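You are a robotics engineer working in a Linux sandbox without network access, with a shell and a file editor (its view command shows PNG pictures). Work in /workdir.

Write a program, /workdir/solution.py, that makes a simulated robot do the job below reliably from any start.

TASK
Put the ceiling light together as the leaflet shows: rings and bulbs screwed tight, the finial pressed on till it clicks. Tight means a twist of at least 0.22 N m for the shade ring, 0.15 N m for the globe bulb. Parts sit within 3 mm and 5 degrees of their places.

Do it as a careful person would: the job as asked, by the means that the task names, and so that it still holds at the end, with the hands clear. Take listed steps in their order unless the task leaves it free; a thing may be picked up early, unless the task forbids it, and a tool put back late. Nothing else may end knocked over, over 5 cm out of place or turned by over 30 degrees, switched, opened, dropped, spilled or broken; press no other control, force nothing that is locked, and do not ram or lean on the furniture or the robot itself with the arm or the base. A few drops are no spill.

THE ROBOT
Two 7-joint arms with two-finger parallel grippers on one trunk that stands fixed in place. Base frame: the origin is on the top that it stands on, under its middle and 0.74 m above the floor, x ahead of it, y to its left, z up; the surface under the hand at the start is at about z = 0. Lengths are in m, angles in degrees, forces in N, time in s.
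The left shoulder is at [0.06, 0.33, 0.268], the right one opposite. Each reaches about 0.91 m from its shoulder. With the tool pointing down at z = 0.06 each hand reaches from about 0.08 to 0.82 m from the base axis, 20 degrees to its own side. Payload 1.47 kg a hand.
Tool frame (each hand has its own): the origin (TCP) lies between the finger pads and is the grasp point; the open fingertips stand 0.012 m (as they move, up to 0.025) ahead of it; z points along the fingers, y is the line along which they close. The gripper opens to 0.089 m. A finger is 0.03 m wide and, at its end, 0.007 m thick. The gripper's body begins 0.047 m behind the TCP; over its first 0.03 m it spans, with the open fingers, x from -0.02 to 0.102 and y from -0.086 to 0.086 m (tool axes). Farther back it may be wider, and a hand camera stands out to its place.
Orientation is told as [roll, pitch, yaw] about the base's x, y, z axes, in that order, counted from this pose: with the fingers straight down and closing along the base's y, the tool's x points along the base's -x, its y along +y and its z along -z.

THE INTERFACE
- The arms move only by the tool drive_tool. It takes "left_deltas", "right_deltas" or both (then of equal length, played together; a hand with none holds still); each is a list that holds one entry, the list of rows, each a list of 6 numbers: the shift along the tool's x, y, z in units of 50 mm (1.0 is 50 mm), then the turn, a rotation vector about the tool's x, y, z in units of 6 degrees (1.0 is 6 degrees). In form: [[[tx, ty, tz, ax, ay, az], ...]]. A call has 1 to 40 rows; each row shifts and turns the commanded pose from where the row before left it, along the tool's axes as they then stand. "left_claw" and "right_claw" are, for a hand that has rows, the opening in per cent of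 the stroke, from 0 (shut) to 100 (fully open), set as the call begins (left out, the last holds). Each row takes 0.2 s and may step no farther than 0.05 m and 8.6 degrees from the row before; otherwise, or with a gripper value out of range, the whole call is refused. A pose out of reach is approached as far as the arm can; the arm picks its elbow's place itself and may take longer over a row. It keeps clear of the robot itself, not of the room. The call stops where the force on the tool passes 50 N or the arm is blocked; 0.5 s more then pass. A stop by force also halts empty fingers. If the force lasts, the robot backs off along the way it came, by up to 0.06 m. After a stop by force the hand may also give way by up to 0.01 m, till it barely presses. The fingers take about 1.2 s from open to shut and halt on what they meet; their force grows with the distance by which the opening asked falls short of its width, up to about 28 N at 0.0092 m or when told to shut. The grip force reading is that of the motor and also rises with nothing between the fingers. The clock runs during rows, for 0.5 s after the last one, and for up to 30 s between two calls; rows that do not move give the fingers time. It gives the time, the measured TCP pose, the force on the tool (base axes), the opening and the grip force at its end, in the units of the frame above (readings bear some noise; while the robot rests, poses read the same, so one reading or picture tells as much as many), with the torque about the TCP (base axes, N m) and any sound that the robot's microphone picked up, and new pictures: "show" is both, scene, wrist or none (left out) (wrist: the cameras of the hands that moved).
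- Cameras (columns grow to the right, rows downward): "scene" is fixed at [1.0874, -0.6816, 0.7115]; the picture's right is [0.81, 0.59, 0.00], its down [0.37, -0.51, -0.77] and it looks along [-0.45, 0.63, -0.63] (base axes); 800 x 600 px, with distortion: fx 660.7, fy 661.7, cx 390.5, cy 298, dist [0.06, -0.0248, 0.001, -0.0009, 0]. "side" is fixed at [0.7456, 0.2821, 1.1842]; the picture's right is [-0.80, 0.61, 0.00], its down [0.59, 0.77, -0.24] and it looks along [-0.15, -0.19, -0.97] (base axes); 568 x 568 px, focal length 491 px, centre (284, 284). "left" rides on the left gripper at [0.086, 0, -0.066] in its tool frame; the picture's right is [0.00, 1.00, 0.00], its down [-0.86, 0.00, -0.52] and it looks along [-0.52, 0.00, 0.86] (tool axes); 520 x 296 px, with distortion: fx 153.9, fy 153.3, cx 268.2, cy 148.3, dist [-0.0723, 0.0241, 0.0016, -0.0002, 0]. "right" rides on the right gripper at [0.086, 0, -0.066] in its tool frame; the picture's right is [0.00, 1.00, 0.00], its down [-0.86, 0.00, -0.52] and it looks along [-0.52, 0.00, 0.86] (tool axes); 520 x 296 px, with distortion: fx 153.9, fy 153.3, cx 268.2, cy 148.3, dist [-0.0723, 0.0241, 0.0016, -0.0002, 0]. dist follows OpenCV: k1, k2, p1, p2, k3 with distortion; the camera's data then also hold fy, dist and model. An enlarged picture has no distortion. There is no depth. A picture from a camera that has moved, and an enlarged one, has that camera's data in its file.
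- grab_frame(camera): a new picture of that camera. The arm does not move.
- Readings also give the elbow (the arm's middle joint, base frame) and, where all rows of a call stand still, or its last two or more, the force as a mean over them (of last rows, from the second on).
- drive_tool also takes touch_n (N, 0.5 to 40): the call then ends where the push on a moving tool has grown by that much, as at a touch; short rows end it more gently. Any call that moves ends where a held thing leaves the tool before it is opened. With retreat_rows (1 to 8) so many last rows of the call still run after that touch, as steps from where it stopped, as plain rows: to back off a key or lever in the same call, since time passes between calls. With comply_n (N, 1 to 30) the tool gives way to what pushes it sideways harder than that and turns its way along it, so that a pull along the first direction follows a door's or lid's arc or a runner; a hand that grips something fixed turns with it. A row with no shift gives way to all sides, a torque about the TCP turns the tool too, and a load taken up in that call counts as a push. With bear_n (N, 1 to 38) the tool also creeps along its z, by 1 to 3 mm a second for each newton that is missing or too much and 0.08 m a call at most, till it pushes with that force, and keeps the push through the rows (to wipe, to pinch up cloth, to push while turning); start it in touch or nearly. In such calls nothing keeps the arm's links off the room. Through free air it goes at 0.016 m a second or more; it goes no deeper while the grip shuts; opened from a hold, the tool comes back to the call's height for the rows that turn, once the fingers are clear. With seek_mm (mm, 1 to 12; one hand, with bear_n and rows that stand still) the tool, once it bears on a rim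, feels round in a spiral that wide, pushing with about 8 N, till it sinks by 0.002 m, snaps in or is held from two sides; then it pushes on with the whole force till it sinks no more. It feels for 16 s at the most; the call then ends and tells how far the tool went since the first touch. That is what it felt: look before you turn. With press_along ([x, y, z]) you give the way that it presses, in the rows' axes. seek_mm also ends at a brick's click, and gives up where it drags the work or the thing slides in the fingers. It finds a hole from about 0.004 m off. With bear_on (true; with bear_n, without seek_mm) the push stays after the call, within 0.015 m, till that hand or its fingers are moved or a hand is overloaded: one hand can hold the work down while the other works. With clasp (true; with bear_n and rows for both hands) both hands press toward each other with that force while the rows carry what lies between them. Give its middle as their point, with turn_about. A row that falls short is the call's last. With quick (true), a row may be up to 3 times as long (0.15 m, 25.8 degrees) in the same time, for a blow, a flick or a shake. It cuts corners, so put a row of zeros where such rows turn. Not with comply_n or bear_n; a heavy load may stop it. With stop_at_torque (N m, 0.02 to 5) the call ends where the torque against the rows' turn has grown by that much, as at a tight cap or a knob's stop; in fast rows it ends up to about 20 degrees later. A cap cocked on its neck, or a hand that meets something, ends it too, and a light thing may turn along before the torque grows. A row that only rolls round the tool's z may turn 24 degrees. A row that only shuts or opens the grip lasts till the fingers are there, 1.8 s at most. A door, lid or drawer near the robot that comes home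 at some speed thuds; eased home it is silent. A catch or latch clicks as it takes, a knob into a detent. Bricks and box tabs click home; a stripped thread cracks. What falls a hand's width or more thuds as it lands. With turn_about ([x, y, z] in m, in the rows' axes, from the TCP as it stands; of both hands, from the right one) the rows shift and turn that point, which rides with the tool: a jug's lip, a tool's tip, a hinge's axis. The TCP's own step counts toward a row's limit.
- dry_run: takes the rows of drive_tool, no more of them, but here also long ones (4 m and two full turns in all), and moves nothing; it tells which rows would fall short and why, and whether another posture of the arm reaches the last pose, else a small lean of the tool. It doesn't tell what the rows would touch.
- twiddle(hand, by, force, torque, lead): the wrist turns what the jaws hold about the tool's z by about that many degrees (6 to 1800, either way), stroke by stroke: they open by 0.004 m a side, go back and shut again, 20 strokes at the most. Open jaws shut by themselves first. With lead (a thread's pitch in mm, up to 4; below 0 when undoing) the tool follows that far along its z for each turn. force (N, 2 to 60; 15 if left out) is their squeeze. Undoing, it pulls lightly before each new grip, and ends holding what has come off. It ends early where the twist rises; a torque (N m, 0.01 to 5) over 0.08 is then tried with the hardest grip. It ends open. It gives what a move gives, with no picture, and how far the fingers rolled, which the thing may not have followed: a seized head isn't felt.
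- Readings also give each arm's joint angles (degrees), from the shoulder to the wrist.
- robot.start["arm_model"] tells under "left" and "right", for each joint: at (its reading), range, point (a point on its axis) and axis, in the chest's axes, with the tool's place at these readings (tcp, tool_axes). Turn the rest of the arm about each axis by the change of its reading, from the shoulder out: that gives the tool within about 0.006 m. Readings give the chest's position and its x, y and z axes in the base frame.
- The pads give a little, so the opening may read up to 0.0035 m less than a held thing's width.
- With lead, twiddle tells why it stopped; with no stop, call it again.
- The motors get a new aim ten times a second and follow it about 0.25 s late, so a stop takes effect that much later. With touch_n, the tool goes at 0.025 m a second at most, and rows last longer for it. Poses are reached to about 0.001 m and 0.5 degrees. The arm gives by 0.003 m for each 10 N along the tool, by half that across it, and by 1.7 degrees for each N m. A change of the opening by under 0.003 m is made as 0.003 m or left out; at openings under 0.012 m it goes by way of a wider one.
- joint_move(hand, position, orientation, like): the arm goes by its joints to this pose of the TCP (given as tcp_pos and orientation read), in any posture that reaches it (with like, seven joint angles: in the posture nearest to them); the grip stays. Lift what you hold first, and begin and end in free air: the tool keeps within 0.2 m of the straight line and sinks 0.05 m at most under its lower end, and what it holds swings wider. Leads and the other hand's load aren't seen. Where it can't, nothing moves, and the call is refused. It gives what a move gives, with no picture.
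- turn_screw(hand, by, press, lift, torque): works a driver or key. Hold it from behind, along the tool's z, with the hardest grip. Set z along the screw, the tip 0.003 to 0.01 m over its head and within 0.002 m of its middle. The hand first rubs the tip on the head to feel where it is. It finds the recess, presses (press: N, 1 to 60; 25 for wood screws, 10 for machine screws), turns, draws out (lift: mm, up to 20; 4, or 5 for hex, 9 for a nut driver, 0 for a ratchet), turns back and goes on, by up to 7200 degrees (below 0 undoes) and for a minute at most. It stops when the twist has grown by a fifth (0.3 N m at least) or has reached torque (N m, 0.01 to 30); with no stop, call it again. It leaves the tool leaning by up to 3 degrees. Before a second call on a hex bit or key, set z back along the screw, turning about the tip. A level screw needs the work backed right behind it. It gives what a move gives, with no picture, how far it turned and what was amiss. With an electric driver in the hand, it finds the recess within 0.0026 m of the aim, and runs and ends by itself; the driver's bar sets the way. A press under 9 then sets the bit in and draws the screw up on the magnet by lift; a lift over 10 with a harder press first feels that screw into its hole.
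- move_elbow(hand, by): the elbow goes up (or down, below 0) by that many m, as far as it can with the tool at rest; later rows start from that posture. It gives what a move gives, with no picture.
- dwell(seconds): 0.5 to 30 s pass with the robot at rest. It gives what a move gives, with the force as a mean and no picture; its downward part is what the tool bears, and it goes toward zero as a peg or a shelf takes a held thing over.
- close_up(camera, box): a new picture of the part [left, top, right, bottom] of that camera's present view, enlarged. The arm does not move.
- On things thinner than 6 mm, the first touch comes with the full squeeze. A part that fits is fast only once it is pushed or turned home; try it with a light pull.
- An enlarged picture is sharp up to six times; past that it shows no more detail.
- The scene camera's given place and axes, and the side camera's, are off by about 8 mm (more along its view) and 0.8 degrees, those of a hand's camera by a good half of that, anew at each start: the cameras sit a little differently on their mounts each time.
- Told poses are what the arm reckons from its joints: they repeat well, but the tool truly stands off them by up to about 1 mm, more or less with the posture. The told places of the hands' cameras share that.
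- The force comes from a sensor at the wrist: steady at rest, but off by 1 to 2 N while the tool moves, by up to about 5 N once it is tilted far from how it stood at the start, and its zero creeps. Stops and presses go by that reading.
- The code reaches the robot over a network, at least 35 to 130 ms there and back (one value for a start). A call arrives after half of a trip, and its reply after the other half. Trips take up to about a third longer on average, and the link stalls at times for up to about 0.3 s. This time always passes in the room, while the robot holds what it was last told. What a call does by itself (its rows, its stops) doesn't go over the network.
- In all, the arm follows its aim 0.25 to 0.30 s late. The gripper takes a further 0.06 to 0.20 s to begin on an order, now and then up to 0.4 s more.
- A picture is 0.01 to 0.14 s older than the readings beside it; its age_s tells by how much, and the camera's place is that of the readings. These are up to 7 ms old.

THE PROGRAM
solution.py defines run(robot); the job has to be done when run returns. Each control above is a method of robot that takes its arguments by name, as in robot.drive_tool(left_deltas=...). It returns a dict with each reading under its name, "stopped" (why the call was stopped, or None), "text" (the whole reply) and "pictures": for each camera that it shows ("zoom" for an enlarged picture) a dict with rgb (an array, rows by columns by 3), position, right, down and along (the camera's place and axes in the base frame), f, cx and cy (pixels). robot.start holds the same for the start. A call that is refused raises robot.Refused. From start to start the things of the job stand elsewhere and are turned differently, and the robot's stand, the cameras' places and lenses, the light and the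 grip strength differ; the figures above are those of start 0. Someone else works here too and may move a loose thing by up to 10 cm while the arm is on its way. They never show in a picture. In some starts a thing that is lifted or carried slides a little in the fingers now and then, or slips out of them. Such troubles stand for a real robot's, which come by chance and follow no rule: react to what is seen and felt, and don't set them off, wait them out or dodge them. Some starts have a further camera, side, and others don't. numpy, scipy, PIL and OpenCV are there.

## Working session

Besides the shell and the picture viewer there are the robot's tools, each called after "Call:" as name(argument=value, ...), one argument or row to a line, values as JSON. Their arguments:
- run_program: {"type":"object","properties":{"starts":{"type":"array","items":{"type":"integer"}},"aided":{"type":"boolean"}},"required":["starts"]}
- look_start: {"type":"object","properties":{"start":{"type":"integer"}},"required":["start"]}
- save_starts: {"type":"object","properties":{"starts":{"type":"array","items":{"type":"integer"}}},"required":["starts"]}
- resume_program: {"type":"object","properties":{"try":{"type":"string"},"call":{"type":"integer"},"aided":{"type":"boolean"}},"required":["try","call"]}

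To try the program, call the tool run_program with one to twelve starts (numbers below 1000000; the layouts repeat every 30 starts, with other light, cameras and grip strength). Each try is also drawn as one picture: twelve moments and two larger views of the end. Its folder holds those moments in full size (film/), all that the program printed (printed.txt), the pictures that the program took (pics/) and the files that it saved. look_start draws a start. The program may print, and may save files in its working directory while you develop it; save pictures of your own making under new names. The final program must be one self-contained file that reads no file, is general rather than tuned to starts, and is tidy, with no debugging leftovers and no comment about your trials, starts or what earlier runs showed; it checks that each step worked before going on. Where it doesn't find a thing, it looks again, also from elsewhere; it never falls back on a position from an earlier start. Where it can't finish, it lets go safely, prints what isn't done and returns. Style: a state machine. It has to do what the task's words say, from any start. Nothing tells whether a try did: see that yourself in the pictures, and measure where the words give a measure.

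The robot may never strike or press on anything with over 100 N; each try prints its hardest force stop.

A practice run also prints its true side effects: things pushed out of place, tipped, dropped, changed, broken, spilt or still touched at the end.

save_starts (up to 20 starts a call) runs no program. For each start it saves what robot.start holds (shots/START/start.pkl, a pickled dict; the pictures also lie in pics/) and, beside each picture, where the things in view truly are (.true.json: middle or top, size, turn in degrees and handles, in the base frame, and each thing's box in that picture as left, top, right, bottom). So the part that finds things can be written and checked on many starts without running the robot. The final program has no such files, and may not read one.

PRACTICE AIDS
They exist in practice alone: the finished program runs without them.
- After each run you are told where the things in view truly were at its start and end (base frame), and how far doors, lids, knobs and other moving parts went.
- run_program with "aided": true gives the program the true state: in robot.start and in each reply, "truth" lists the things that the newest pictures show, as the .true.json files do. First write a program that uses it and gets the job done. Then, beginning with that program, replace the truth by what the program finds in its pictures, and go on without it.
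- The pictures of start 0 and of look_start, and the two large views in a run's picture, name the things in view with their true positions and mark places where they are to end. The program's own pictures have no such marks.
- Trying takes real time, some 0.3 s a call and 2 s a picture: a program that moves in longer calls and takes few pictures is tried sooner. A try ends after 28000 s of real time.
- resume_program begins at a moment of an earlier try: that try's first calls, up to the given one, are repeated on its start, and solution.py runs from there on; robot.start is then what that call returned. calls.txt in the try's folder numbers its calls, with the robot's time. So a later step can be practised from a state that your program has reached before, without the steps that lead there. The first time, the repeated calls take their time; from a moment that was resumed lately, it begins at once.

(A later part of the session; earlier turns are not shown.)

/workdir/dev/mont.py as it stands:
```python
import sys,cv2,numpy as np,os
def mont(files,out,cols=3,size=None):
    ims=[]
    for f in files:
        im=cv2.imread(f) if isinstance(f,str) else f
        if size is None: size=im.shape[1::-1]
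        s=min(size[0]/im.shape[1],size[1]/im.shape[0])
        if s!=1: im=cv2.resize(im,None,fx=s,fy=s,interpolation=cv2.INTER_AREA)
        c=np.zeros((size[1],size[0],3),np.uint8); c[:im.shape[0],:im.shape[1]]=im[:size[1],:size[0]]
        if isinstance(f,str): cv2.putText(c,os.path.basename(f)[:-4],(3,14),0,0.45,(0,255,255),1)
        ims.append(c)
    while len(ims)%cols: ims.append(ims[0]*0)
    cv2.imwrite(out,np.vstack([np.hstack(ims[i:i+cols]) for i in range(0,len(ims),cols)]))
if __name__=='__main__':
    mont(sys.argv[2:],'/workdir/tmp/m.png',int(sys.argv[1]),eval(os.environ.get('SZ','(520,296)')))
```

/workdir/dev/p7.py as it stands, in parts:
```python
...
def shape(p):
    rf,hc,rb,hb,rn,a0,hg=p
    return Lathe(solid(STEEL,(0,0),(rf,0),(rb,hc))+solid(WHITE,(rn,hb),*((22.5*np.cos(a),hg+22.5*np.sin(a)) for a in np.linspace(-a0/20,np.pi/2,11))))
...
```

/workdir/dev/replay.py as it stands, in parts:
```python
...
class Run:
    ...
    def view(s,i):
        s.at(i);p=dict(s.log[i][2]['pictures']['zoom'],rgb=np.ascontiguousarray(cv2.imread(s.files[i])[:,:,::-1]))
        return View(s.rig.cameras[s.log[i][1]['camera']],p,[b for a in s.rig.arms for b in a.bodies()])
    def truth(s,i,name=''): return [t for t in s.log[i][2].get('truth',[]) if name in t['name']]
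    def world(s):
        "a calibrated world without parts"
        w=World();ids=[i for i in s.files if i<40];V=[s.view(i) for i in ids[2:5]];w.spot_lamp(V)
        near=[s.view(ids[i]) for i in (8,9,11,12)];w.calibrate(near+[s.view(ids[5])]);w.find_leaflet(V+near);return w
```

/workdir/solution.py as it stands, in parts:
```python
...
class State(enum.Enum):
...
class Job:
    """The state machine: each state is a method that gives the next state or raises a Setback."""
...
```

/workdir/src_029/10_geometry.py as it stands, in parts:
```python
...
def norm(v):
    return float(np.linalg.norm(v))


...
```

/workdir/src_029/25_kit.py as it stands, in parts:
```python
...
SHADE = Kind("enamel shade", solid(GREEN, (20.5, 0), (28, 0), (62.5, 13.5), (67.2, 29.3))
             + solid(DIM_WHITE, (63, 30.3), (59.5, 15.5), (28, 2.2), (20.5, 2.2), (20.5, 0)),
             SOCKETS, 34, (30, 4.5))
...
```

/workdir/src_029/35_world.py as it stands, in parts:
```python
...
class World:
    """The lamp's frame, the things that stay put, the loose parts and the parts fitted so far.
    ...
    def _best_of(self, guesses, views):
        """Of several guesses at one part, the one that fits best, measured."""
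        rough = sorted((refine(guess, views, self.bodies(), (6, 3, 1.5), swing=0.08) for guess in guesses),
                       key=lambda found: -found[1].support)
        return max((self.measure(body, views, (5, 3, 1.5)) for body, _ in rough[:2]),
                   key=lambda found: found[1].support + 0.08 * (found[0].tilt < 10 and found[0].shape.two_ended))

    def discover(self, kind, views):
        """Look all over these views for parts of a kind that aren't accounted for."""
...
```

Call:
save_starts(
  starts=[20,21,22,23,24,25,26,27,28,29],
)

```text
shots/20: start.pkl, pics/000_scene.true.json, pics/000_right.true.json, pics/000_left.true.json, pics/000_side.true.json
shots/21: start.pkl, pics/000_scene.true.json, pics/000_right.true.json, pics/000_left.true.json, pics/000_side.true.json
shots/22: start.pkl, pics/000_scene.true.json, pics/000_right.true.json, pics/000_left.true.json, pics/000_side.true.json
shots/23: start.pkl, pics/000_scene.true.json, pics/000_right.true.json, pics/000_left.true.json, pics/000_side.true.json
shots/24: start.pkl, pics/000_scene.true.json, pics/000_right.true.json, pics/000_left.true.json, pics/000_side.true.json
shots/25: start.pkl, pics/000_scene.true.json, pics/000_right.true.json, pics/000_left.true.json, pics/000_side.true.json
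shots/26: start.pkl, pics/000_scene.true.json, pics/000_right.true.json, pics/000_left.true.json, pics/000_side.true.json
shots/27: start.pkl, pics/000_scene.true.json, pics/000_right.true.json, pics/000_left.true.json, pics/000_side.true.json
shots/28: start.pkl, pics/000_scene.true.json, pics/000_right.true.json, pics/000_left.true.json, pics/000_side.true.json
shots/29: start.pkl, pics/000_scene.true.json, pics/000_right.true.json, pics/000_left.true.json, pics/000_side.true.json
```

```bash
cd /workdir && cat dev/surv.py dev/replay.py; ls shots
```

```text
exec(open('/workdir/dev/replay.py').read())
cv2.setNumThreads(1)
def work(name):
    r=Run(name);ids=[i for i in r.files if i<40]
    w=r.world();V=[r.view(ids[i]) for i in (0,1,10,13,8,9,11,12,5,6,7)];C=[]
    T={(t['name'],tuple(t['centre'])) for i in range(ids[13]+1) if isinstance(r.log[i][2],dict) for t in r.truth(i)}
    err=lambda b:min(norm(b.middle-c) for n,c in T if n==b.shape.name)
    def b(g,v):
        o=World._best_of(w,g,v);C.append((o[0],o[1].support*o[1].edges/(o[1].edges+25)));return o
    w._best_of=b;t=time.process_time()
    for k in EASIEST_FIRST: w.discover(k,V)
    good=min((c,x.shape.name) for x,c in C if x in w.loose);bad=max([(c,x.shape.name) for x,c in C if err(x)>0.012],default=(0,''))
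    return f"{name} n{len(w.loose)} {time.process_time()-t:.0f}s err {max(map(err,w.loose))*1000:.0f} min {good[0]:.2f} {good[1][-6:]} ghost {bad[0]:.2f} {bad[1][-6:]}"
if __name__=='__main__':
    for s in multiprocessing.Pool(2).imap(work,[d[14:] for p in sys.argv[1:] for d in sorted(glob.glob(f'/workdir/runs/{p}*'))]): print(s,flush=True)
"""Replay helpers: views of a recorded run."""
exec(open('/workdir/dev/lib.py').read())
class Run:
    class Refused(Exception): pass
    def __init__(s,name):
        s.d=f'/workdir/runs/{name}/';s.log=pickle.load(open(s.d+'log.pkl','rb'))
        s.files=dict(zip([i for i,e in enumerate(s.log) if e[0]=='close_up'],sorted(glob.glob(s.d+'pics/*zoom.png'),key=lambda f:int(os.path.basename(f).split('_')[0]))))
        s.start=dict(s.log[0][2],pictures={n:loadpic(s.d+f'pics/000_{n}.png') for n in ('left','right','scene')})
        s.rig=Rig(s)
    def at(s,i):
        s.rig.readings=[e[2] for e in s.log[:i+1] if isinstance(e[2],dict) and 'left_tcp_pos' in e[2]][-1];return s.rig.readings
    def view(s,i):
        s.at(i);p=dict(s.log[i][2]['pictures']['zoom'],rgb=np.ascontiguousarray(cv2.imread(s.files[i])[:,:,::-1]))
        return View(s.rig.cameras[s.log[i][1]['camera']],p,[b for a in s.rig.arms for b in a.bodies()])
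    def truth(s,i,name=''): return [t for t in s.log[i][2].get('truth',[]) if name in t['name']]
    def world(s):
        "a calibrated world without parts"
        w=World();ids=[i for i in s.files if i<40];V=[s.view(i) for i in ids[2:5]];w.spot_lamp(V)
        near=[s.view(ids[i]) for i in (8,9,11,12)];w.calibrate(near+[s.view(ids[5])]);w.find_leaflet(V+near);return w
0
1
10
11
12
13
14
15
16
17
18
19
2
20
21
22
23
24
25
26
27
28
29
3
4
5
6
7
8
9
```

```bash
cd /workdir && python - <<'E'
import json,glob
t=json.load(open('shots/25/pics/000_scene.true.json'))
L=t if isinstance(t,list) else t.get('things',t)
for x in L:
    if 'enamel' in x['name']: print(x)
for s in range(30):
    t=json.load(open(f'shots/{s}/pics/000_scene.true.json'))
    L=t if isinstance(t,list) else t.get('things',t)
    print(s,[(round(x['centre'][2]*1000),round(x['size'][2]*1000)) for x in L if 'enamel' in x['name']],end='; ')
E
```

```text
{'name': 'enamel shade', 'centre': [0.674, -0.368, 0.028], 'size': [0.134, 0.134, 0.031], 'yaw': 121.0, 'tilt': 0, 'foot_top_z': [0.012, 0.043], 'box': [233, 172, 294, 219]}
{'name': 'enamel shade', 'centre': [0.451, -0.418, 0.026], 'size': [0.134, 0.134, 0.031], 'yaw': -42.0, 'tilt': 16, 'foot_top_z': [-0.014, 0.066], 'box': [305, 128, 359, 161]}
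{'name': 'enamel shade', 'centre': [0.396, 0.366, 0.028], 'size': [0.134, 0.134, 0.031], 'yaw': -82.0, 'tilt': 0, 'foot_top_z': [0.012, 0.043], 'box': [560, 323, 635, 389]}
0 [(28, 31), (28, 31), (28, 31)]; 1 [(26, 31), (28, 31), (28, 31)]; 2 [(28, 31), (28, 31), (28, 31)]; 3 [(28, 31), (28, 31), (28, 31)]; 4 [(28, 31), (26, 31), (28, 31)]; 5 [(28, 31), (28, 31), (28, 31)]; 6 [(28, 31), (28, 31), (28, 31)]; 7 [(28, 31), (28, 31), (28, 31)]; 8 [(28, 31), (26, 31), (28, 31)]; 9 [(28, 31), (25, 31), (28, 31)]; 10 [(28, 31), (28, 31), (28, 31)]; 11 [(28, 31), (23, 31), (28, 31)]; 12 [(28, 31), (26, 31), (28, 31)]; 13 [(28, 31), (25, 31), (28, 31)]; 14 [(28, 31), (28, 31), (28, 31)]; 15 [(28, 31), (28, 31), (28, 31)]; 16 [(28, 31), (28, 31), (27, 31)]; 17 [(28, 31), (28, 31), (28, 31)]; 18 [(28, 31), (28, 31), (26, 31)]; 19 [(28, 31), (28, 31), (25, 31)]; 20 [(28, 31), (28, 31), (26, 31)]; 21 [(28, 31), (28, 31), (28, 31)]; 22 [(28, 31), (28, 31), (28, 31)]; 23 [(28, 31), (28, 31), (28, 31)]; 24 [(28, 31), (28, 31), (28, 31)]; 25 [(28, 31), (26, 31), (28, 31)]; 26 [(28, 31), (28, 31), (25, 31)]; 27 [(28, 31), (28, 31), (28, 31)]; 28 [(28, 31), (28, 31), (24, 31)]; 29 [(28, 31), (28, 31), (28, 31)]; 
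```

```bash
cd /workdir && cat dev/build.sh dev/trace.py
```

```text
cd /workdir; cat src/*.py > solution.py; [ "$1" = final ] || cat dev/trace.py $1 >> solution.py; python3 -m py_compile solution.py; wc -l solution.py


# ---- development trace (not part of the final program)
import pickle, time, sys, traceback
np.set_printoptions(precision=1, suppress=True, linewidth=250)
class Recorder:
    def __init__(s, robot):
        s._r, s.start, s.Refused, s.log, s.truth, s.t = robot, robot.start, robot.Refused, [], [], 0
        s.log.append(('start', {}, s._slim(robot.start)))
    def _slim(s, r):
        return {k: ({c: {**{a: b for a, b in p.items() if a != 'rgb'}} for c, p in v.items()} if k == 'pictures' else v) for k, v in r.items()}
    def __getattr__(s, name):
        def call(**k):
            try: r = getattr(s._r, name)(**k)
            except s.Refused as e:
                s.log.append((name, k, str(e))); print('   REFUSED', name, e); raise
            s.log.append((name, k, s._slim(r))); s.t = r.get('time', s.t)
            if r.get('truth'): s.truth = (s.truth + [r['truth']])[-3:]
            extra = [x[:110] for x in r['text'].split('\n') if x.startswith(('stopped', 'heard', 'the '))]
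            if extra and name != 'close_up':
                h = k.get('hand') or ('left' if 'left_deltas' in k else 'right')
                print(f"     #{len(s.log)-1}", {a: b for a, b in k.items() if a in ('touch_n', 'bear_n', 'seek_mm')}, 'z', r[h+'_tcp_pos'][2], 'F', r[h+'_ft_force'], 'Tz', r[h+'_ft_torque'][2], 'w', r[h+'_grip_width'], extra)
            return r
        return call
    def err(s, body, name=None):
        ts = [t for tr in s.truth[::-1] for t in tr if t['name'] == (name or body.shape.name)]
        if not ts: return f'at {body.middle*1000} tilt {body.tilt:.1f}'
        t = min(ts, key=lambda t: norm(body.middle - t['centre']))
        return f"at {body.middle*1000} err {(body.middle - t['centre'])*1000} tilt {body.tilt:.1f}/{t['tilt']}"
def traced(robot):
    global refine
    rec = Recorder(robot); last = {}
    def wrap(cls, name, before=None, after=None):
        f = getattr(cls, name); f = getattr(f, 'raw', f)
        def g(self, *a, **k):
            if before: before(self, *a)
            try: r = f(self, *a, **k)
            except Setback as e:
                if before: print('   SETBACK', name, e)
                raise
            if after: after(self, r, *a)
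            return r
        g.raw = f; setattr(cls, name, g)
    raw = getattr(refine, 'raw', refine)
    def refine(*a, **k):
        last['fit'] = raw(*a, **k); return last['fit']
    refine.raw = raw
    global fit_edges
    raw2 = getattr(fit_edges, 'raw', fit_edges)
    def fit_edges(*a, **k):
        last['edges'] = raw2(*a, **k); return last['edges']
    fit_edges.raw = raw2
    def att(tool): return f"lean {angle_between(tool.axis,-UP):.0f}>{bearing_of(tool.axis):.0f} yaw {bearing_of(-tool.R[:,0]):.0f}"
    notes = dict(
        survey=lambda j, r: print('   lamp', j.world.frame.p*1000, 'leaflet', len(j.world.leaflet), 'missing', [j.world.missing(k) for k in LEAFLET_ORDER], [(c.mount_error.p*1000, np.degrees(rotvec_of(c.mount_error.R))) for c in j.rig.cameras.values()]),
        choose=lambda j, r: r is State.APPROACH and print('== PICK', j.kind.name, j.pick.arm.side, j.pick.part.middle*1000, f'tilt {j.pick.part.tilt:.0f} cost {j.pick.cost:.1f}', att(j.pick.tool), f'open {j.pick.opening:.3f}'),
        insert=lambda j, r: print(f'   inserted {(j.height - j.kind.home - j.kind.thread)*1000:.1f}', att(j.arm.pose), 'post', j.place.post.pose.p[:2]*1000),
        check=lambda j, r: print('   checked', rec.err(last['fit'][0]), 'off', (last['fit'][0].middle - j.kind.at_home(j.post).middle)*1000, f"sup {last['fit'][1].support:.2f} fastened {bool(j.fastened)} fitted {len(j.world.fitted)}"))
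    for st in State:
        if st is not State.DONE:
            wrap(Job, st.value, lambda j, n=st.value: print(f' [{rec.t:.0f}s #{len(rec.log)}] {n}'), notes.get(st.value))
    wrap(Job, 'measure_load', None, lambda j, r, *a: print('   load', j.load.point(j.kind.waist)*1000, f'slant {slant(j.load):.1f} w {j.arm.width}', rec.err(j.load.within(j.arm.pose)), f"sup {last['fit'][1].support:.2f}"))
    wrap(Job, 'tighten', None, lambda j, r, *a: print("   tighten", bool(r), [e[2][j.arm.side+'_ft_torque'][2] for e in list(itertools.takewhile(lambda e: not e[2]['stopped'], rec.log[::-1]))[::-1]], 'z', j.arm.pose.p[2]))
    wrap(World, 'measure', None, lambda w, r, *a: last.update(fit=r))
    wrap(World, 'follow', None, lambda w, r, *a: print('   follow', r and rec.err(r), f"sup {last['fit'][1].support:.2f}"))
    wrap(World, 'register', None, lambda w, r, *a: print(f'   register {last["edges"].support:.2f} yaw {bearing_of(w.frame.R[:,0]):.1f}', rec.err(Body(Block((1, 1, 112), 0), w.frame), 'lamp canopy')))
    wrap(World, '_admit', None, lambda w, r, b: b in w.loose and print('   found', b.shape.name, rec.err(b), f"sup {last['fit'][1].support:.2f}"))
    return rec
def run(robot):
    rec = traced(robot)
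    try: Job(rec).run()
    except Exception: traceback.print_exc(file=sys.stdout)
    pickle.dump(rec.log, open('log.pkl', 'wb'))
    print('cpu', time.process_time(), 'sim', rec.t)
    print(' ' * 3000)
```

```bash
cd /workdir && cat > dev/only_survey.py <<'E'
Job.choose = lambda self: State.DONE
Job.search = lambda self: State.DONE
E
sh dev/build.sh dev/only_survey.py
```

```text
1927 solution.py
```

Call:
run_program(
  starts=[25,20,26,28,21,22,23,24,27,29],
  aided=true,
)

```text
start 25: the program ran to its end; ended at 43 s after 31 calls; force stops 0; side effects: none; picture: runs/032_start25/film.png
truly, at the start (base frame, m): socket sleeve middle [0.717, -0.186, 0.029], turned 91.0 degrees; enamel shade middle [0.674, -0.368, 0.028], turned 121.0 degrees; socket sleeve middle [0.588, -0.185, 0.029], turned 90.0 degrees; enamel shade middle [0.451, -0.418, 0.026], turned -42.0 degrees; socket sleeve middle [0.503, -0.168, 0.029], turned -154.0 degrees; enamel shade middle [0.396, 0.366, 0.028], turned -82.0 degrees; stem tube middle [0.425, -0.185, 0.053], turned 90.0 degrees; shade ring middle [0.595, 0.325, 0.02], turned 90.0 degrees; shade ring middle [0.57, 0.508, 0.008], turned -99.0 degrees; shade ring middle [0.68, 0.325, 0.02], turned 90.0 degrees; globe bulb middle [0.665, 0.235, 0.05], turned 90.0 degrees; globe bulb middle [0.522, 0.23, 0.031], turned -141.0 degrees; globe bulb middle [0.432, 0.206, 0.031], turned -109.0 degrees; finial middle [0.717, 0.464, 0.023], turned 20.0 degrees; light leaflet middle [0.203, -0.04, 0.133], turned 89.0 degrees; lamp canopy middle [0.55, 0.03, 0.068], turned 90.0 degrees
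truly, at the end (base frame, m): socket sleeve middle [0.717, -0.186, 0.029], turned 91.0 degrees; enamel shade middle [0.674, -0.368, 0.028], turned 121.0 degrees; socket sleeve middle [0.588, -0.185, 0.029], turned 90.0 degrees; enamel shade middle [0.451, -0.418, 0.026], turned -42.0 degrees; socket sleeve middle [0.503, -0.168, 0.029], turned -154.0 degrees; enamel shade middle [0.396, 0.366, 0.028], turned -82.0 degrees; stem tube middle [0.425, -0.185, 0.053], turned 90.0 degrees; shade ring middle [0.595, 0.325, 0.02], turned 90.0 degrees; shade ring middle [0.57, 0.508, 0.008], turned -99.0 degrees; shade ring middle [0.68, 0.325, 0.02], turned 90.0 degrees; globe bulb middle [0.665, 0.235, 0.05], turned 90.0 degrees; globe bulb middle [0.522, 0.23, 0.031], turned -141.0 degrees; globe bulb middle [0.432, 0.206, 0.031], turned -109.0 degrees; finial middle [0.717, 0.464, 0.023], turned 20.0 degrees; lamp canopy middle [0.55, 0.03, 0.068], turned 90.0 degrees; lamp work board middle [0.555, 0.03, 0.015], turned 90.0 degrees

start 20: the program ran to its end; ended at 43 s after 31 calls; force stops 0; side effects: none; picture: runs/032_start20/film.png
truly, at the start (base frame, m): socket sleeve middle [0.681, -0.197, 0.029], turned -124.0 degrees; enamel shade middle [0.64, -0.375, 0.028], turned 90.0 degrees; socket sleeve middle [0.603, -0.19, 0.029], turned -90.0 degrees; enamel shade middle [0.46, -0.423, 0.028], turned 2.0 degrees; socket sleeve middle [0.495, -0.199, 0.029], turned -149.0 degrees; enamel shade middle [0.472, 0.427, 0.026], turned 138.0 degrees; stem tube middle [0.425, -0.235, 0.053], turned 90.0 degrees; shade ring middle [0.574, 0.278, 0.02], turned 88.0 degrees; shade ring middle [0.617, 0.452, 0.008], turned -37.0 degrees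; shade ring middle [0.68, 0.275, 0.02], turned 90.0 degrees; globe bulb middle [0.665, 0.185, 0.05], turned 90.0 degrees; globe bulb middle [0.6, 0.196, 0.031], turned -131.0 degrees; globe bulb middle [0.371, 0.209, 0.023], turned 106.0 degrees; finial middle [0.682, 0.397, 0.023], turned 127.0 degrees; light leaflet middle [0.24, -0.02, 0.133], turned 90.0 degrees; lamp canopy middle [0.55, -0.02, 0.068], turned 90.0 degrees
truly, at the end (base frame, m): socket sleeve middle [0.681, -0.197, 0.029], turned -124.0 degrees; enamel shade middle [0.64, -0.375, 0.028], turned 90.0 degrees; socket sleeve middle [0.603, -0.19, 0.029], turned -90.0 degrees; enamel shade middle [0.46, -0.423, 0.028], turned 2.0 degrees; socket sleeve middle [0.495, -0.199, 0.029], turned -149.0 degrees; enamel shade middle [0.472, 0.427, 0.026], turned 138.0 degrees; stem tube middle [0.425, -0.235, 0.053], turned 90.0 degrees; shade ring middle [0.574, 0.278, 0.02], turned 88.0 degrees; shade ring middle [0.617, 0.452, 0.008], turned -37.0 degrees; shade ring middle [0.68, 0.275, 0.02], turned 90.0 degrees; globe bulb middle [0.665, 0.185, 0.05], turned 90.0 degrees; globe bulb middle [0.6, 0.196, 0.031], turned -131.0 degrees; globe bulb middle [0.371, 0.209, 0.023], turned 106.0 degrees; finial middle [0.682, 0.397, 0.023], turned 127.0 degrees; lamp canopy middle [0.55, -0.02, 0.068], turned 90.0 degrees; lamp work board middle [0.555, -0.02, 0.015], turned 90.0 degrees

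start 26: the program ran to its end; ended at 42 s after 31 calls; force stops 0; side effects: none; picture: runs/032_start26/film.png
truly, at the start (base frame, m): socket sleeve middle [0.719, -0.077, 0.029], turned 90.0 degrees; enamel shade middle [0.632, -0.373, 0.028], turned -106.0 degrees; socket sleeve middle [0.597, -0.163, 0.029], turned -20.0 degrees; enamel shade middle [0.392, -0.302, 0.028], turned -117.0 degrees; socket sleeve middle [0.516, -0.166, 0.029], turned 120.0 degrees; enamel shade middle [0.375, 0.375, 0.025], turned -11.0 degrees; stem tube middle [0.425, -0.185, 0.053], turned 90.0 degrees; shade ring middle [0.595, 0.325, 0.02], turned 90.0 degrees; shade ring middle [0.629, 0.497, 0.014], turned -146.0 degrees; shade ring middle [0.68, 0.325, 0.02], turned 90.0 degrees; globe bulb middle [0.665, 0.235, 0.05], turned 90.0 degrees; globe bulb middle [0.526, 0.243, 0.031], turned -145.0 degrees; globe bulb middle [0.376, 0.255, 0.027], turned 157.0 degrees; finial middle [0.72, 0.422, 0.023], turned 4.0 degrees; light leaflet middle [0.208, 0.039, 0.133], turned 96.0 degrees; lamp canopy middle [0.55, 0.03, 0.068], turned 90.0 degrees
truly, at the end (base frame, m): socket sleeve middle [0.719, -0.077, 0.029], turned 90.0 degrees; enamel shade middle [0.632, -0.373, 0.028], turned -106.0 degrees; socket sleeve middle [0.597, -0.163, 0.029], turned -20.0 degrees; enamel shade middle [0.392, -0.302, 0.028], turned -117.0 degrees; socket sleeve middle [0.516, -0.166, 0.029], turned 120.0 degrees; enamel shade middle [0.375, 0.375, 0.025], turned -11.0 degrees; stem tube middle [0.425, -0.185, 0.053], turned 90.0 degrees; shade ring middle [0.595, 0.325, 0.02], turned 90.0 degrees; shade ring middle [0.629, 0.497, 0.014], turned -146.0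 degrees; shade ring middle [0.68, 0.325, 0.02], turned 90.0 degrees; globe bulb middle [0.665, 0.235, 0.05], turned 90.0 degrees; globe bulb middle [0.526, 0.243, 0.031], turned -145.0 degrees; globe bulb middle [0.376, 0.255, 0.027], turned 157.0 degrees; finial middle [0.72, 0.422, 0.023], turned 4.0 degrees; lamp canopy middle [0.55, 0.03, 0.068], turned 90.0 degrees; lamp work board middle [0.555, 0.03, 0.015], turned 90.0 degrees

start 28: the program ran to its end; ended at 43 s after 31 calls; force stops 0; side effects: none; picture: runs/032_start28/film.png
truly, at the start (base frame, m): socket sleeve middle [0.72, -0.202, 0.029], turned 161.0 degrees; enamel shade middle [0.625, -0.388, 0.028], turned 100.0 degrees; socket sleeve middle [0.624, -0.171, 0.029], turned -91.0 degrees; enamel shade middle [0.397, -0.313, 0.028], turned -7.0 degrees; socket sleeve middle [0.527, -0.185, 0.029], turned -66.0 degrees; enamel shade middle [0.369, 0.355, 0.024], turned -172.0 degrees; stem tube middle [0.425, -0.185, 0.053], turned 90.0 degrees; shade ring middle [0.576, 0.307, 0.02], turned 94.0 degrees; shade ring middle [0.574, 0.499, 0.008], turned -25.0 degrees; shade ring middle [0.657, 0.318, 0.02], turned -19.0 degrees; globe bulb middle [0.665, 0.235, 0.05], turned 90.0 degrees; globe bulb middle [0.565, 0.235, 0.05], turned 90.0 degrees; globe bulb middle [0.465, 0.235, 0.05], turned 90.0 degrees; finial middle [0.721, 0.455, 0.023], turned -161.0 degrees; lamp canopy middle [0.55, 0.03, 0.068], turned 90.0 degrees; lamp work board middle [0.555, 0.03, 0.015], turned 90.0 degrees
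truly, at the end (base frame, m): socket sleeve middle [0.72, -0.202, 0.029], turned 161.0 degrees; enamel shade middle [0.625, -0.388, 0.028], turned 100.0 degrees; socket sleeve middle [0.624, -0.171, 0.029], turned -91.0 degrees; enamel shade middle [0.397, -0.313, 0.028], turned -7.0 degrees; socket sleeve middle [0.527, -0.185, 0.029], turned -66.0 degrees; enamel shade middle [0.369, 0.355, 0.024], turned -172.0 degrees; stem tube middle [0.425, -0.185, 0.053], turned 90.0 degrees; shade ring middle [0.576, 0.307, 0.02], turned 94.0 degrees; shade ring middle [0.574, 0.499, 0.008], turned -25.0 degrees; shade ring middle [0.657, 0.318, 0.02], turned -19.0 degrees; globe bulb middle [0.665, 0.235, 0.05], turned 90.0 degrees; globe bulb middle [0.565, 0.235, 0.05], turned 90.0 degrees; globe bulb middle [0.465, 0.235, 0.05], turned 90.0 degrees; finial middle [0.721, 0.455, 0.023], turned -161.0 degrees; lamp canopy middle [0.55, 0.03, 0.068], turned 90.0 degrees; lamp work board middle [0.555, 0.03, 0.015], turned 90.0 degrees

start 21: the program ran to its end; ended at 43 s after 31 calls; force stops 0; side effects: none; picture: runs/032_start21/film.png
truly, at the start (base frame, m): socket sleeve middle [0.64, -0.213, 0.029], turned 113.0 degrees; enamel shade middle [0.59, -0.325, 0.028], turned 90.0 degrees; socket sleeve middle [0.548, -0.206, 0.029], turned 178.0 degrees; enamel shade middle [0.405, -0.373, 0.028], turned -172.0 degrees; socket sleeve middle [0.456, -0.185, 0.029], turned 90.0 degrees; enamel shade middle [0.394, 0.408, 0.028], turned -44.0 degrees; stem tube middle [0.375, -0.185, 0.053], turned 90.0 degrees; shade ring middle [0.545, 0.325, 0.02], turned 90.0 degrees; shade ring middle [0.549, 0.393, 0.02], turned -86.0 degrees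; shade ring middle [0.63, 0.325, 0.02], turned 90.0 degrees; globe bulb middle [0.589, 0.259, 0.031], turned 10.0 degrees; globe bulb middle [0.515, 0.235, 0.05], turned 90.0 degrees; globe bulb middle [0.35, 0.213, 0.029], turned -112.0 degrees; finial middle [0.651, 0.427, 0.023], turned 13.0 degrees; light leaflet middle [0.191, 0.054, 0.133], turned 94.0 degrees; lamp canopy middle [0.5, 0.03, 0.068], turned 90.0 degrees
truly, at the end (base frame, m): socket sleeve middle [0.64, -0.213, 0.029], turned 113.0 degrees; enamel shade middle [0.59, -0.325, 0.028], turned 90.0 degrees; socket sleeve middle [0.548, -0.206, 0.029], turned 178.0 degrees; enamel shade middle [0.405, -0.373, 0.028], turned -172.0 degrees; socket sleeve middle [0.456, -0.185, 0.029], turned 90.0 degrees; enamel shade middle [0.394, 0.408, 0.028], turned -44.0 degrees; stem tube middle [0.375, -0.185, 0.053], turned 90.0 degrees; shade ring middle [0.545, 0.325, 0.02], turned 90.0 degrees; shade ring middle [0.549, 0.393, 0.02], turned -86.0 degrees; shade ring middle [0.63, 0.325, 0.02], turned 90.0 degrees; globe bulb middle [0.589, 0.259, 0.031], turned 10.0 degrees; globe bulb middle [0.515, 0.235, 0.05], turned 90.0 degrees; globe bulb middle [0.35, 0.213, 0.029], turned -112.0 degrees; finial middle [0.651, 0.427, 0.023], turned 13.0 degrees; lamp canopy middle [0.5, 0.03, 0.068], turned 90.0 degrees; lamp work board middle [0.505, 0.03, 0.015], turned 90.0 degrees

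start 22: the program ran to its end; ended at 46 s after 42 calls; force stops 0; side effects: none; picture: runs/032_start22/film.png
truly, at the start (base frame, m): socket sleeve middle [0.666, -0.213, 0.029], turned -41.0 degrees; enamel shade middle [0.587, -0.459, 0.028], turned -70.0 degrees; socket sleeve middle [0.588, -0.235, 0.029], turned 90.0 degrees; enamel shade middle [0.4, -0.427, 0.028], turned -164.0 degrees; socket sleeve middle [0.698, -0.302, 0.029], turned 98.0 degrees; enamel shade middle [0.425, 0.343, 0.028], turned 179.0 degrees; stem tube middle [0.425, -0.235, 0.053], turned 90.0 degrees; shade ring middle [0.595, 0.275, 0.02], turned 90.0 degrees; shade ring middle [0.61, 0.389, 0.02], turned -139.0 degrees; shade ring middle [0.68, 0.275, 0.02], turned 90.0 degrees; globe bulb middle [0.665, 0.185, 0.05], turned 90.0 degrees; globe bulb middle [0.565, 0.185, 0.05], turned 90.0 degrees; globe bulb middle [0.506, 0.177, 0.031], turned 31.0 degrees; finial middle [0.679, 0.329, 0.023], turned -133.0 degrees; light leaflet middle [0.252, 0.005, 0.133], turned 91.0 degrees; lamp canopy middle [0.55, -0.02, 0.068], turned 90.0 degrees
truly, at the end (base frame, m): socket sleeve middle [0.666, -0.213, 0.029], turned -41.0 degrees; enamel shade middle [0.587, -0.459, 0.028], turned -70.0 degrees; socket sleeve middle [0.588, -0.235, 0.029], turned 90.0 degrees; enamel shade middle [0.4, -0.427, 0.028], turned -164.0 degrees; socket sleeve middle [0.698, -0.302, 0.029], turned 98.0 degrees; enamel shade middle [0.425, 0.343, 0.028], turned 179.0 degrees; stem tube middle [0.425, -0.235, 0.053], turned 90.0 degrees; shade ring middle [0.595, 0.275, 0.02], turned 90.0 degrees; shade ring middle [0.61, 0.389, 0.02], turned -139.0 degrees; shade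 ring middle [0.68, 0.275, 0.02], turned 90.0 degrees; globe bulb middle [0.665, 0.185, 0.05], turned 90.0 degrees; globe bulb middle [0.565, 0.185, 0.05], turned 90.0 degrees; globe bulb middle [0.506, 0.177, 0.031], turned 31.0 degrees; finial middle [0.679, 0.329, 0.023], turned -133.0 degrees; lamp canopy middle [0.55, -0.02, 0.068], turned 90.0 degrees; lamp work board middle [0.555, -0.02, 0.015], turned 90.0 degrees

start 23: the program ran to its end; ended at 44 s after 31 calls; force stops 0; side effects: none; picture: runs/032_start23/film.png
truly, at the start (base frame, m): socket sleeve middle [0.64, -0.124, 0.029], turned -161.0 degrees; enamel shade middle [0.622, -0.325, 0.028], turned 119.0 degrees; socket sleeve middle [0.538, -0.135, 0.029], turned 90.0 degrees; enamel shade middle [0.391, -0.329, 0.028], turned 62.0 degrees; socket sleeve middle [0.456, -0.135, 0.029], turned 90.0 degrees; enamel shade middle [0.346, 0.419, 0.028], turned 127.0 degrees; stem tube middle [0.375, -0.135, 0.053], turned 90.0 degrees; shade ring middle [0.545, 0.375, 0.02], turned 90.0 degrees; shade ring middle [0.502, 0.465, 0.02], turned 25.0 degrees; shade ring middle [0.63, 0.375, 0.02], turned 90.0 degrees; globe bulb middle [0.615, 0.285, 0.05], turned 90.0 degrees; globe bulb middle [0.515, 0.285, 0.05], turned 90.0 degrees; globe bulb middle [0.415, 0.285, 0.05], turned 90.0 degrees; finial middle [0.623, 0.433, 0.023], turned -47.0 degrees; lamp canopy middle [0.5, 0.08, 0.068], turned 90.0 degrees; lamp work board middle [0.505, 0.08, 0.015], turned 90.0 degrees
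truly, at the end (base frame, m): socket sleeve middle [0.64, -0.124, 0.029], turned -161.0 degrees; enamel shade middle [0.622, -0.325, 0.028], turned 119.0 degrees; socket sleeve middle [0.538, -0.135, 0.029], turned 90.0 degrees; enamel shade middle [0.391, -0.329, 0.028], turned 62.0 degrees; socket sleeve middle [0.456, -0.135, 0.029], turned 90.0 degrees; enamel shade middle [0.346, 0.419, 0.028], turned 127.0 degrees; stem tube middle [0.375, -0.135, 0.053], turned 90.0 degrees; shade ring middle [0.545, 0.375, 0.02], turned 90.0 degrees; shade ring middle [0.502, 0.465, 0.02], turned 25.0 degrees; shade ring middle [0.63, 0.375, 0.02], turned 90.0 degrees; globe bulb middle [0.615, 0.285, 0.05], turned 90.0 degrees; globe bulb middle [0.515, 0.285, 0.05], turned 90.0 degrees; globe bulb middle [0.415, 0.285, 0.05], turned 90.0 degrees; finial middle [0.623, 0.433, 0.023], turned -47.0 degrees; lamp canopy middle [0.5, 0.08, 0.068], turned 90.0 degrees; lamp work board middle [0.505, 0.08, 0.015], turned 90.0 degrees

start 24: the program ran to its end; ended at 46 s after 31 calls; force stops 0; side effects: none; picture: runs/032_start24/film.png
truly, at the start (base frame, m): socket sleeve middle [0.67, -0.185, 0.029], turned 90.0 degrees; enamel shade middle [0.637, -0.301, 0.028], turned 79.0 degrees; socket sleeve middle [0.582, -0.155, 0.029], turned 53.0 degrees; enamel shade middle [0.414, -0.374, 0.028], turned -123.0 degrees; socket sleeve middle [0.502, -0.162, 0.029], turned -83.0 degrees; enamel shade middle [0.401, 0.359, 0.028], turned -27.0 degrees; stem tube middle [0.425, -0.185, 0.053], turned 90.0 degrees; shade ring middle [0.595, 0.325, 0.02], turned 90.0 degrees; shade ring middle [0.594, 0.498, 0.008], turned -133.0 degrees; shade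 ring middle [0.68, 0.325, 0.02], turned 90.0 degrees; globe bulb middle [0.665, 0.235, 0.05], turned 90.0 degrees; globe bulb middle [0.565, 0.235, 0.05], turned 90.0 degrees; globe bulb middle [0.406, 0.234, 0.03], turned 104.0 degrees; finial middle [0.685, 0.456, 0.023], turned -31.0 degrees; light leaflet middle [0.207, 0.018, 0.133], turned 96.0 degrees; lamp canopy middle [0.55, 0.03, 0.068], turned 90.0 degrees
truly, at the end (base frame, m): socket sleeve middle [0.67, -0.185, 0.029], turned 90.0 degrees; enamel shade middle [0.637, -0.301, 0.028], turned 79.0 degrees; socket sleeve middle [0.582, -0.155, 0.029], turned 53.0 degrees; enamel shade middle [0.414, -0.374, 0.028], turned -123.0 degrees; socket sleeve middle [0.502, -0.162, 0.029], turned -83.0 degrees; enamel shade middle [0.401, 0.359, 0.028], turned -27.0 degrees; stem tube middle [0.425, -0.185, 0.053], turned 90.0 degrees; shade ring middle [0.595, 0.325, 0.02], turned 90.0 degrees; shade ring middle [0.594, 0.498, 0.008], turned -133.0 degrees; shade ring middle [0.68, 0.325, 0.02], turned 90.0 degrees; globe bulb middle [0.665, 0.235, 0.05], turned 90.0 degrees; globe bulb middle [0.565, 0.235, 0.05], turned 90.0 degrees; globe bulb middle [0.406, 0.234, 0.03], turned 104.0 degrees; finial middle [0.685, 0.456, 0.023], turned -31.0 degrees; lamp canopy middle [0.55, 0.03, 0.068], turned 90.0 degrees; lamp work board middle [0.555, 0.03, 0.015], turned 90.0 degrees

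start 27: the program ran to its end; ended at 45 s after 31 calls; force stops 0; side effects: none; picture: runs/032_start27/film.png
truly, at the start (base frame, m): socket sleeve middle [0.707, -0.206, 0.029], turned -34.0 degrees; enamel shade middle [0.659, -0.403, 0.028], turned 23.0 degrees; socket sleeve middle [0.587, -0.152, 0.029], turned -178.0 degrees; enamel shade middle [0.478, -0.342, 0.028], turned 168.0 degrees; socket sleeve middle [0.506, -0.185, 0.029], turned 90.0 degrees; enamel shade middle [0.415, 0.447, 0.028], turned 82.0 degrees; stem tube middle [0.425, -0.185, 0.053], turned 90.0 degrees; shade ring middle [0.544, 0.319, 0.02], turned 164.0 degrees; shade ring middle [0.55, 0.5, 0.008], turned -119.0 degrees; shade ring middle [0.68, 0.325, 0.02], turned 90.0 degrees; globe bulb middle [0.617, 0.214, 0.031], turned -144.0 degrees; globe bulb middle [0.565, 0.235, 0.05], turned 90.0 degrees; globe bulb middle [0.427, 0.264, 0.031], turned 159.0 degrees; finial middle [0.708, 0.462, 0.023], turned 83.0 degrees; lamp canopy middle [0.55, 0.03, 0.068], turned 90.0 degrees; lamp work board middle [0.555, 0.03, 0.015], turned 90.0 degrees
truly, at the end (base frame, m): socket sleeve middle [0.707, -0.206, 0.029], turned -34.0 degrees; enamel shade middle [0.659, -0.403, 0.028], turned 23.0 degrees; socket sleeve middle [0.587, -0.152, 0.029], turned -178.0 degrees; enamel shade middle [0.478, -0.342, 0.028], turned 168.0 degrees; socket sleeve middle [0.506, -0.185, 0.029], turned 90.0 degrees; enamel shade middle [0.415, 0.447, 0.028], turned 82.0 degrees; stem tube middle [0.425, -0.185, 0.053], turned 90.0 degrees; shade ring middle [0.544, 0.319, 0.02], turned 164.0 degrees; shade ring middle [0.55, 0.5, 0.008], turned -119.0 degrees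; shade ring middle [0.68, 0.325, 0.02], turned 90.0 degrees; globe bulb middle [0.617, 0.214, 0.031], turned -144.0 degrees; globe bulb middle [0.565, 0.235, 0.05], turned 90.0 degrees; globe bulb middle [0.427, 0.264, 0.031], turned 159.0 degrees; finial middle [0.708, 0.462, 0.023], turned 83.0 degrees; lamp canopy middle [0.55, 0.03, 0.068], turned 90.0 degrees; lamp work board middle [0.555, 0.03, 0.015], turned 90.0 degrees

start 29: the program ran to its end; ended at 38 s after 31 calls; force stops 0; side effects: none; picture: runs/032_start29/film.png
truly, at the start (base frame, m): socket sleeve middle [0.675, -0.215, 0.029], turned 77.0 degrees; enamel shade middle [0.635, -0.391, 0.028], turned 65.0 degrees; socket sleeve middle [0.589, -0.164, 0.029], turned -64.0 degrees; enamel shade middle [0.388, -0.289, 0.028], turned -88.0 degrees; socket sleeve middle [0.505, -0.148, 0.029], turned 168.0 degrees; enamel shade middle [0.464, 0.412, 0.028], turned 169.0 degrees; stem tube middle [0.425, -0.185, 0.053], turned 90.0 degrees; shade ring middle [0.595, 0.325, 0.02], turned 90.0 degrees; shade ring middle [0.602, 0.397, 0.02], turned -104.0 degrees; shade ring middle [0.68, 0.325, 0.02], turned 90.0 degrees; globe bulb middle [0.665, 0.235, 0.05], turned 90.0 degrees; globe bulb middle [0.565, 0.235, 0.05], turned 90.0 degrees; globe bulb middle [0.412, 0.223, 0.031], turned -153.0 degrees; finial middle [0.678, 0.379, 0.023], turned -45.0 degrees; light leaflet middle [0.204, -0.059, 0.133], turned 90.0 degrees; lamp canopy middle [0.55, 0.03, 0.068], turned 90.0 degrees
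truly, at the end (base frame, m): socket sleeve middle [0.675, -0.215, 0.029], turned 77.0 degrees; enamel shade middle [0.635, -0.391, 0.028], turned 65.0 degrees; socket sleeve middle [0.589, -0.164, 0.029], turned -64.0 degrees; enamel shade middle [0.388, -0.289, 0.028], turned -88.0 degrees; socket sleeve middle [0.505, -0.148, 0.029], turned 168.0 degrees; enamel shade middle [0.464, 0.412, 0.028], turned 169.0 degrees; stem tube middle [0.425, -0.185, 0.053], turned 90.0 degrees; shade ring middle [0.595, 0.325, 0.02], turned 90.0 degrees; shade ring middle [0.602, 0.397, 0.02], turned -104.0 degrees; shade ring middle [0.68, 0.325, 0.02], turned 90.0 degrees; globe bulb middle [0.665, 0.235, 0.05], turned 90.0 degrees; globe bulb middle [0.565, 0.235, 0.05], turned 90.0 degrees; globe bulb middle [0.412, 0.223, 0.031], turned -153.0 degrees; finial middle [0.678, 0.379, 0.023], turned -45.0 degrees; lamp canopy middle [0.55, 0.03, 0.068], turned 90.0 degrees; lamp work board middle [0.555, 0.03, 0.015], turned 90.0 degrees
```

```bash
cd /workdir && sh dev/build.sh final; for s in 20 21 22 23 24 25 26 27 28 29; do echo -n "$s: "; grep -o "missing \[[0-9, ]*\]\|SETBACK.*" runs/032_start$s/printed.txt | tr '\n' ' '; echo; done; cat runs/032_start25/printed.txt | cut -c1-200 | head -30; head -8 runs/032_start22/printed.txt | cut -c1-200
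```

```text
1850 solution.py
20: missing [0, 0, 0, 0, 0, 0] 
21: missing [0, 0, 0, 0, 0, 0] 
22: SETBACK survey the canopy doesn't show missing [0, 0, 0, 0, 0, 0] 
23: missing [0, 0, 0, 0, 0, 0] 
24: missing [0, 0, 0, 0, 0, 0] 
25: missing [0, 0, 0, 1, 0, 0] 
26: missing [0, 0, 0, 0, 0, 0] 
27: missing [0, 0, 0, 0, 0, 0] 
28: missing [0, 0, 0, 0, 0, 0] 
29: missing [0, 0, 0, 0, 0, 0] 
 [0s #1] survey
   found enamel shade at [393.1 364.   27.1] err [-2.9 -2.  -0.9] tilt 0.0/0 sup 0.71
   found enamel shade at [ 675.1 -368.5   27.1] err [ 1.1 -0.5 -0.9] tilt 0.0/0 sup 0.01
   found globe bulb at [519.6 228.   31.2] err [-2.4 -2.   0.2] tilt 78.0/78 sup 0.40
   found globe bulb at [662.2 232.4  55.2] err [-2.8 -2.6  5.2] tilt 0.0/0 sup 0.24
   found globe bulb at [431.4 204.4  31.2] err [-0.6 -1.6  0.2] tilt 78.0/78 sup 0.36
   found socket sleeve at [ 503.2 -170.1   29. ] err [ 0.2 -2.1  0. ] tilt 0.0/0 sup 0.39
   found socket sleeve at [ 714.9 -189.    34.9] err [-2.1 -3.   5.9] tilt 0.0/0 sup 0.34
   found socket sleeve at [ 588.6 -186.2   29. ] err [ 0.6 -1.2  0. ] tilt 0.0/0 sup 0.24
   found shade ring at [678.6 323.8  20. ] err [-1.4 -1.2 -0. ] tilt 0.0/0 sup 0.83
   found shade ring at [591.9 322.9  20. ] err [-3.1 -2.1  0. ] tilt 0.0/0 sup 0.80
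   found shade ring at [567.4 506.9   8. ] err [-2.6 -1.1 -0. ] tilt 0.0/0 sup 0.71
   found stem tube at [ 424.6 -187.5   53. ] err [-0.4 -2.5  0. ] tilt 0.0/0 sup 0.39
   found finial at [714.7 462.9  23.2] err [-2.3 -1.1  0.2] tilt 93.0/93 sup 0.48
   lamp [550.  29.  12.] leaflet 1 missing [0, 0, 0, 1, 0, 0] [(array([-0.9,  1.8, -5.4]), array([ 0.2, -0. , -0.2])), (array([-3.7,  4.4,  2.4]), array([-0.1, -0. , -0. ])), (array([ -6.6,   3. , -10
 [43s #32] search
cpu 29.739040064 sim 42.9
                                                                                                                                                                                                        
 [0s #1] survey
   SETBACK survey the canopy doesn't show
 [12s #10] recover
 [15s #11] survey
   found enamel shade at [ 398.9 -427.2   27.2] err [-1.1 -0.2 -0.8] tilt 0.0/0 sup 0.68
   found enamel shade at [ 586.8 -459.5   27.2] err [-0.2 -0.5 -0.8] tilt 0.0/0 sup 0.73
   found enamel shade at [425.4 343.2  27.2] err [ 0.4  0.2 -0.8] tilt 0.0/0 sup 0.59
   found globe bulb at [665.6 184.8  50. ] err [ 0.6 -0.2 -0. ] tilt 0.0/0 sup 0.11
```

```bash
cd /workdir && cat dev/lib.py | head -20; cat > dev/shade.py <<'E'
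exec(open('/workdir/dev/replay.py').read())
cv2.setNumThreads(1)
def work(name):
    r=Run(name);ids=[i for i in r.files if i<40]
    w=r.world();V=[r.view(ids[i]) for i in (0,1,10,13,8,9,11,12,5,6,7)];C=[]
    T={(t['name'],tuple(t['centre']),t['tilt']) for i in range(ids[13]+1) if isinstance(r.log[i][2],dict) for t in r.truth(i)}
    err=lambda b:min((norm(b.middle-c),tl) for n,c,tl in T if n==b.shape.name)
    def b(g,v):
        o=World._best_of(w,g,v);C.append(f"g{err(g[0])[0]*1000:.0f}/{g[0].tilt:.0f}>e{err(o[0])[0]*1000:.0f} t{o[0].tilt:.0f}/{err(o[0])[1]} c{o[1].support*o[1].edges/(o[1].edges+25):.2f}");return o
    w._best_of=b;t=time.process_time()
    w.discover(SHADE,V)
    return f"{name} n{len(w.loose)} {time.process_time()-t:.0f}s "+' | '.join(C[:5])
if __name__=='__main__':
    import multiprocessing
    for s in multiprocessing.Pool(2).imap(work,[d[14:] for p in sys.argv[1:] for d in sorted(glob.glob(f'/workdir/runs/{p}'))]): print(s,flush=True)
E
export OMP_NUM_THREADS=1; echo "032_start25 032_start20 032_start26 032_start28 028_start12 028_start34 028_start43 028_start48 028_start68 029_start41 029_start43 029_start49 029_start61 029_start69 024_start31 024_start38 024_start39 024_start42 021_start11 021_start12 021_start13 021_start18 021_start19" > tmp/tipped.txt; python dev/shade.py $(cat tmp/tipped.txt)
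```

```text
import json,glob,pickle,os,sys,time
for f in sorted(glob.glob('/workdir/src/*.py')): exec(compile(open(f).read(),f,'exec'))
sys.path.insert(0,'/workdir/dev')
from mont import mont
np.set_printoptions(precision=2,suppress=True,linewidth=200)
def loadpic(f):
    p=json.load(open(f[:-4]+'.json')); p['rgb']=np.ascontiguousarray(cv2.imread(f)[:,:,::-1]); return p
def overlay(view,bodies,others=(),k=1,found=False,blinds=False):
    im=cv2.resize(np.ascontiguousarray(np.clip(view.raw*view.camera.gain,0,255).astype(np.uint8)[:,:,::-1]),None,fx=k,fy=k,interpolation=cv2.INTER_CUBIC)
    if blinds:
        m=view.expected(view.grid(3),[])[1]==ROBOT
        im[::3*k,::3*k][m]=(255,0,255)
    for i,b in enumerate(bodies):
        if not view.may_show(b): continue
        e=Edges(view,b,list(bodies[:i])+list(bodies[i+1:])+list(others),0.001)
        px=view.project(b.pose.outward(e.local))
        m=e.misses(b.pose)
        for p,q,s,mm in zip(px,e.found,e.strength,m):
            c=(0,255,0) if s>0.28 and abs(mm)<1.3 else (0,0,255)
            x,y=((q if found else p)+0.5)*kmultiprocessing.pool.RemoteTraceback: 
"""
Traceback (most recent call last):
  File "/workdir/dev/shade.py", line 6, in work
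    T={(t['name'],tuple(t['centre']),t['tilt']) for i in range(ids[13]+1) if isinstance(r.log[i][2],dict) for t in r.truth(i)}
                                     ~^^^^^^^^
KeyError: 'tilt'
"""

The above exception was the direct cause of the following exception:

Traceback (most recent call last):
  File "/workdir/dev/shade.py", line 15, in <module>
    for s in multiprocessing.Pool(2).imap(work,[d[14:] for p in sys.argv[1:] for d in sorted(glob.glob(f'/workdir/runs/{p}'))]): print(s,flush=True)
             ~~~~~~~~~~~~~~~~~~~~~~~~~~~~^^^^^^^^^^^^^^^^^^^^^^^^^^^^^^^^^^^^^^^^^^^^^^^^^^^^^^^^^^^^^^^^^^^^^^^^^^^^^^^^^^^^^^
KeyError: 'tilt'
```

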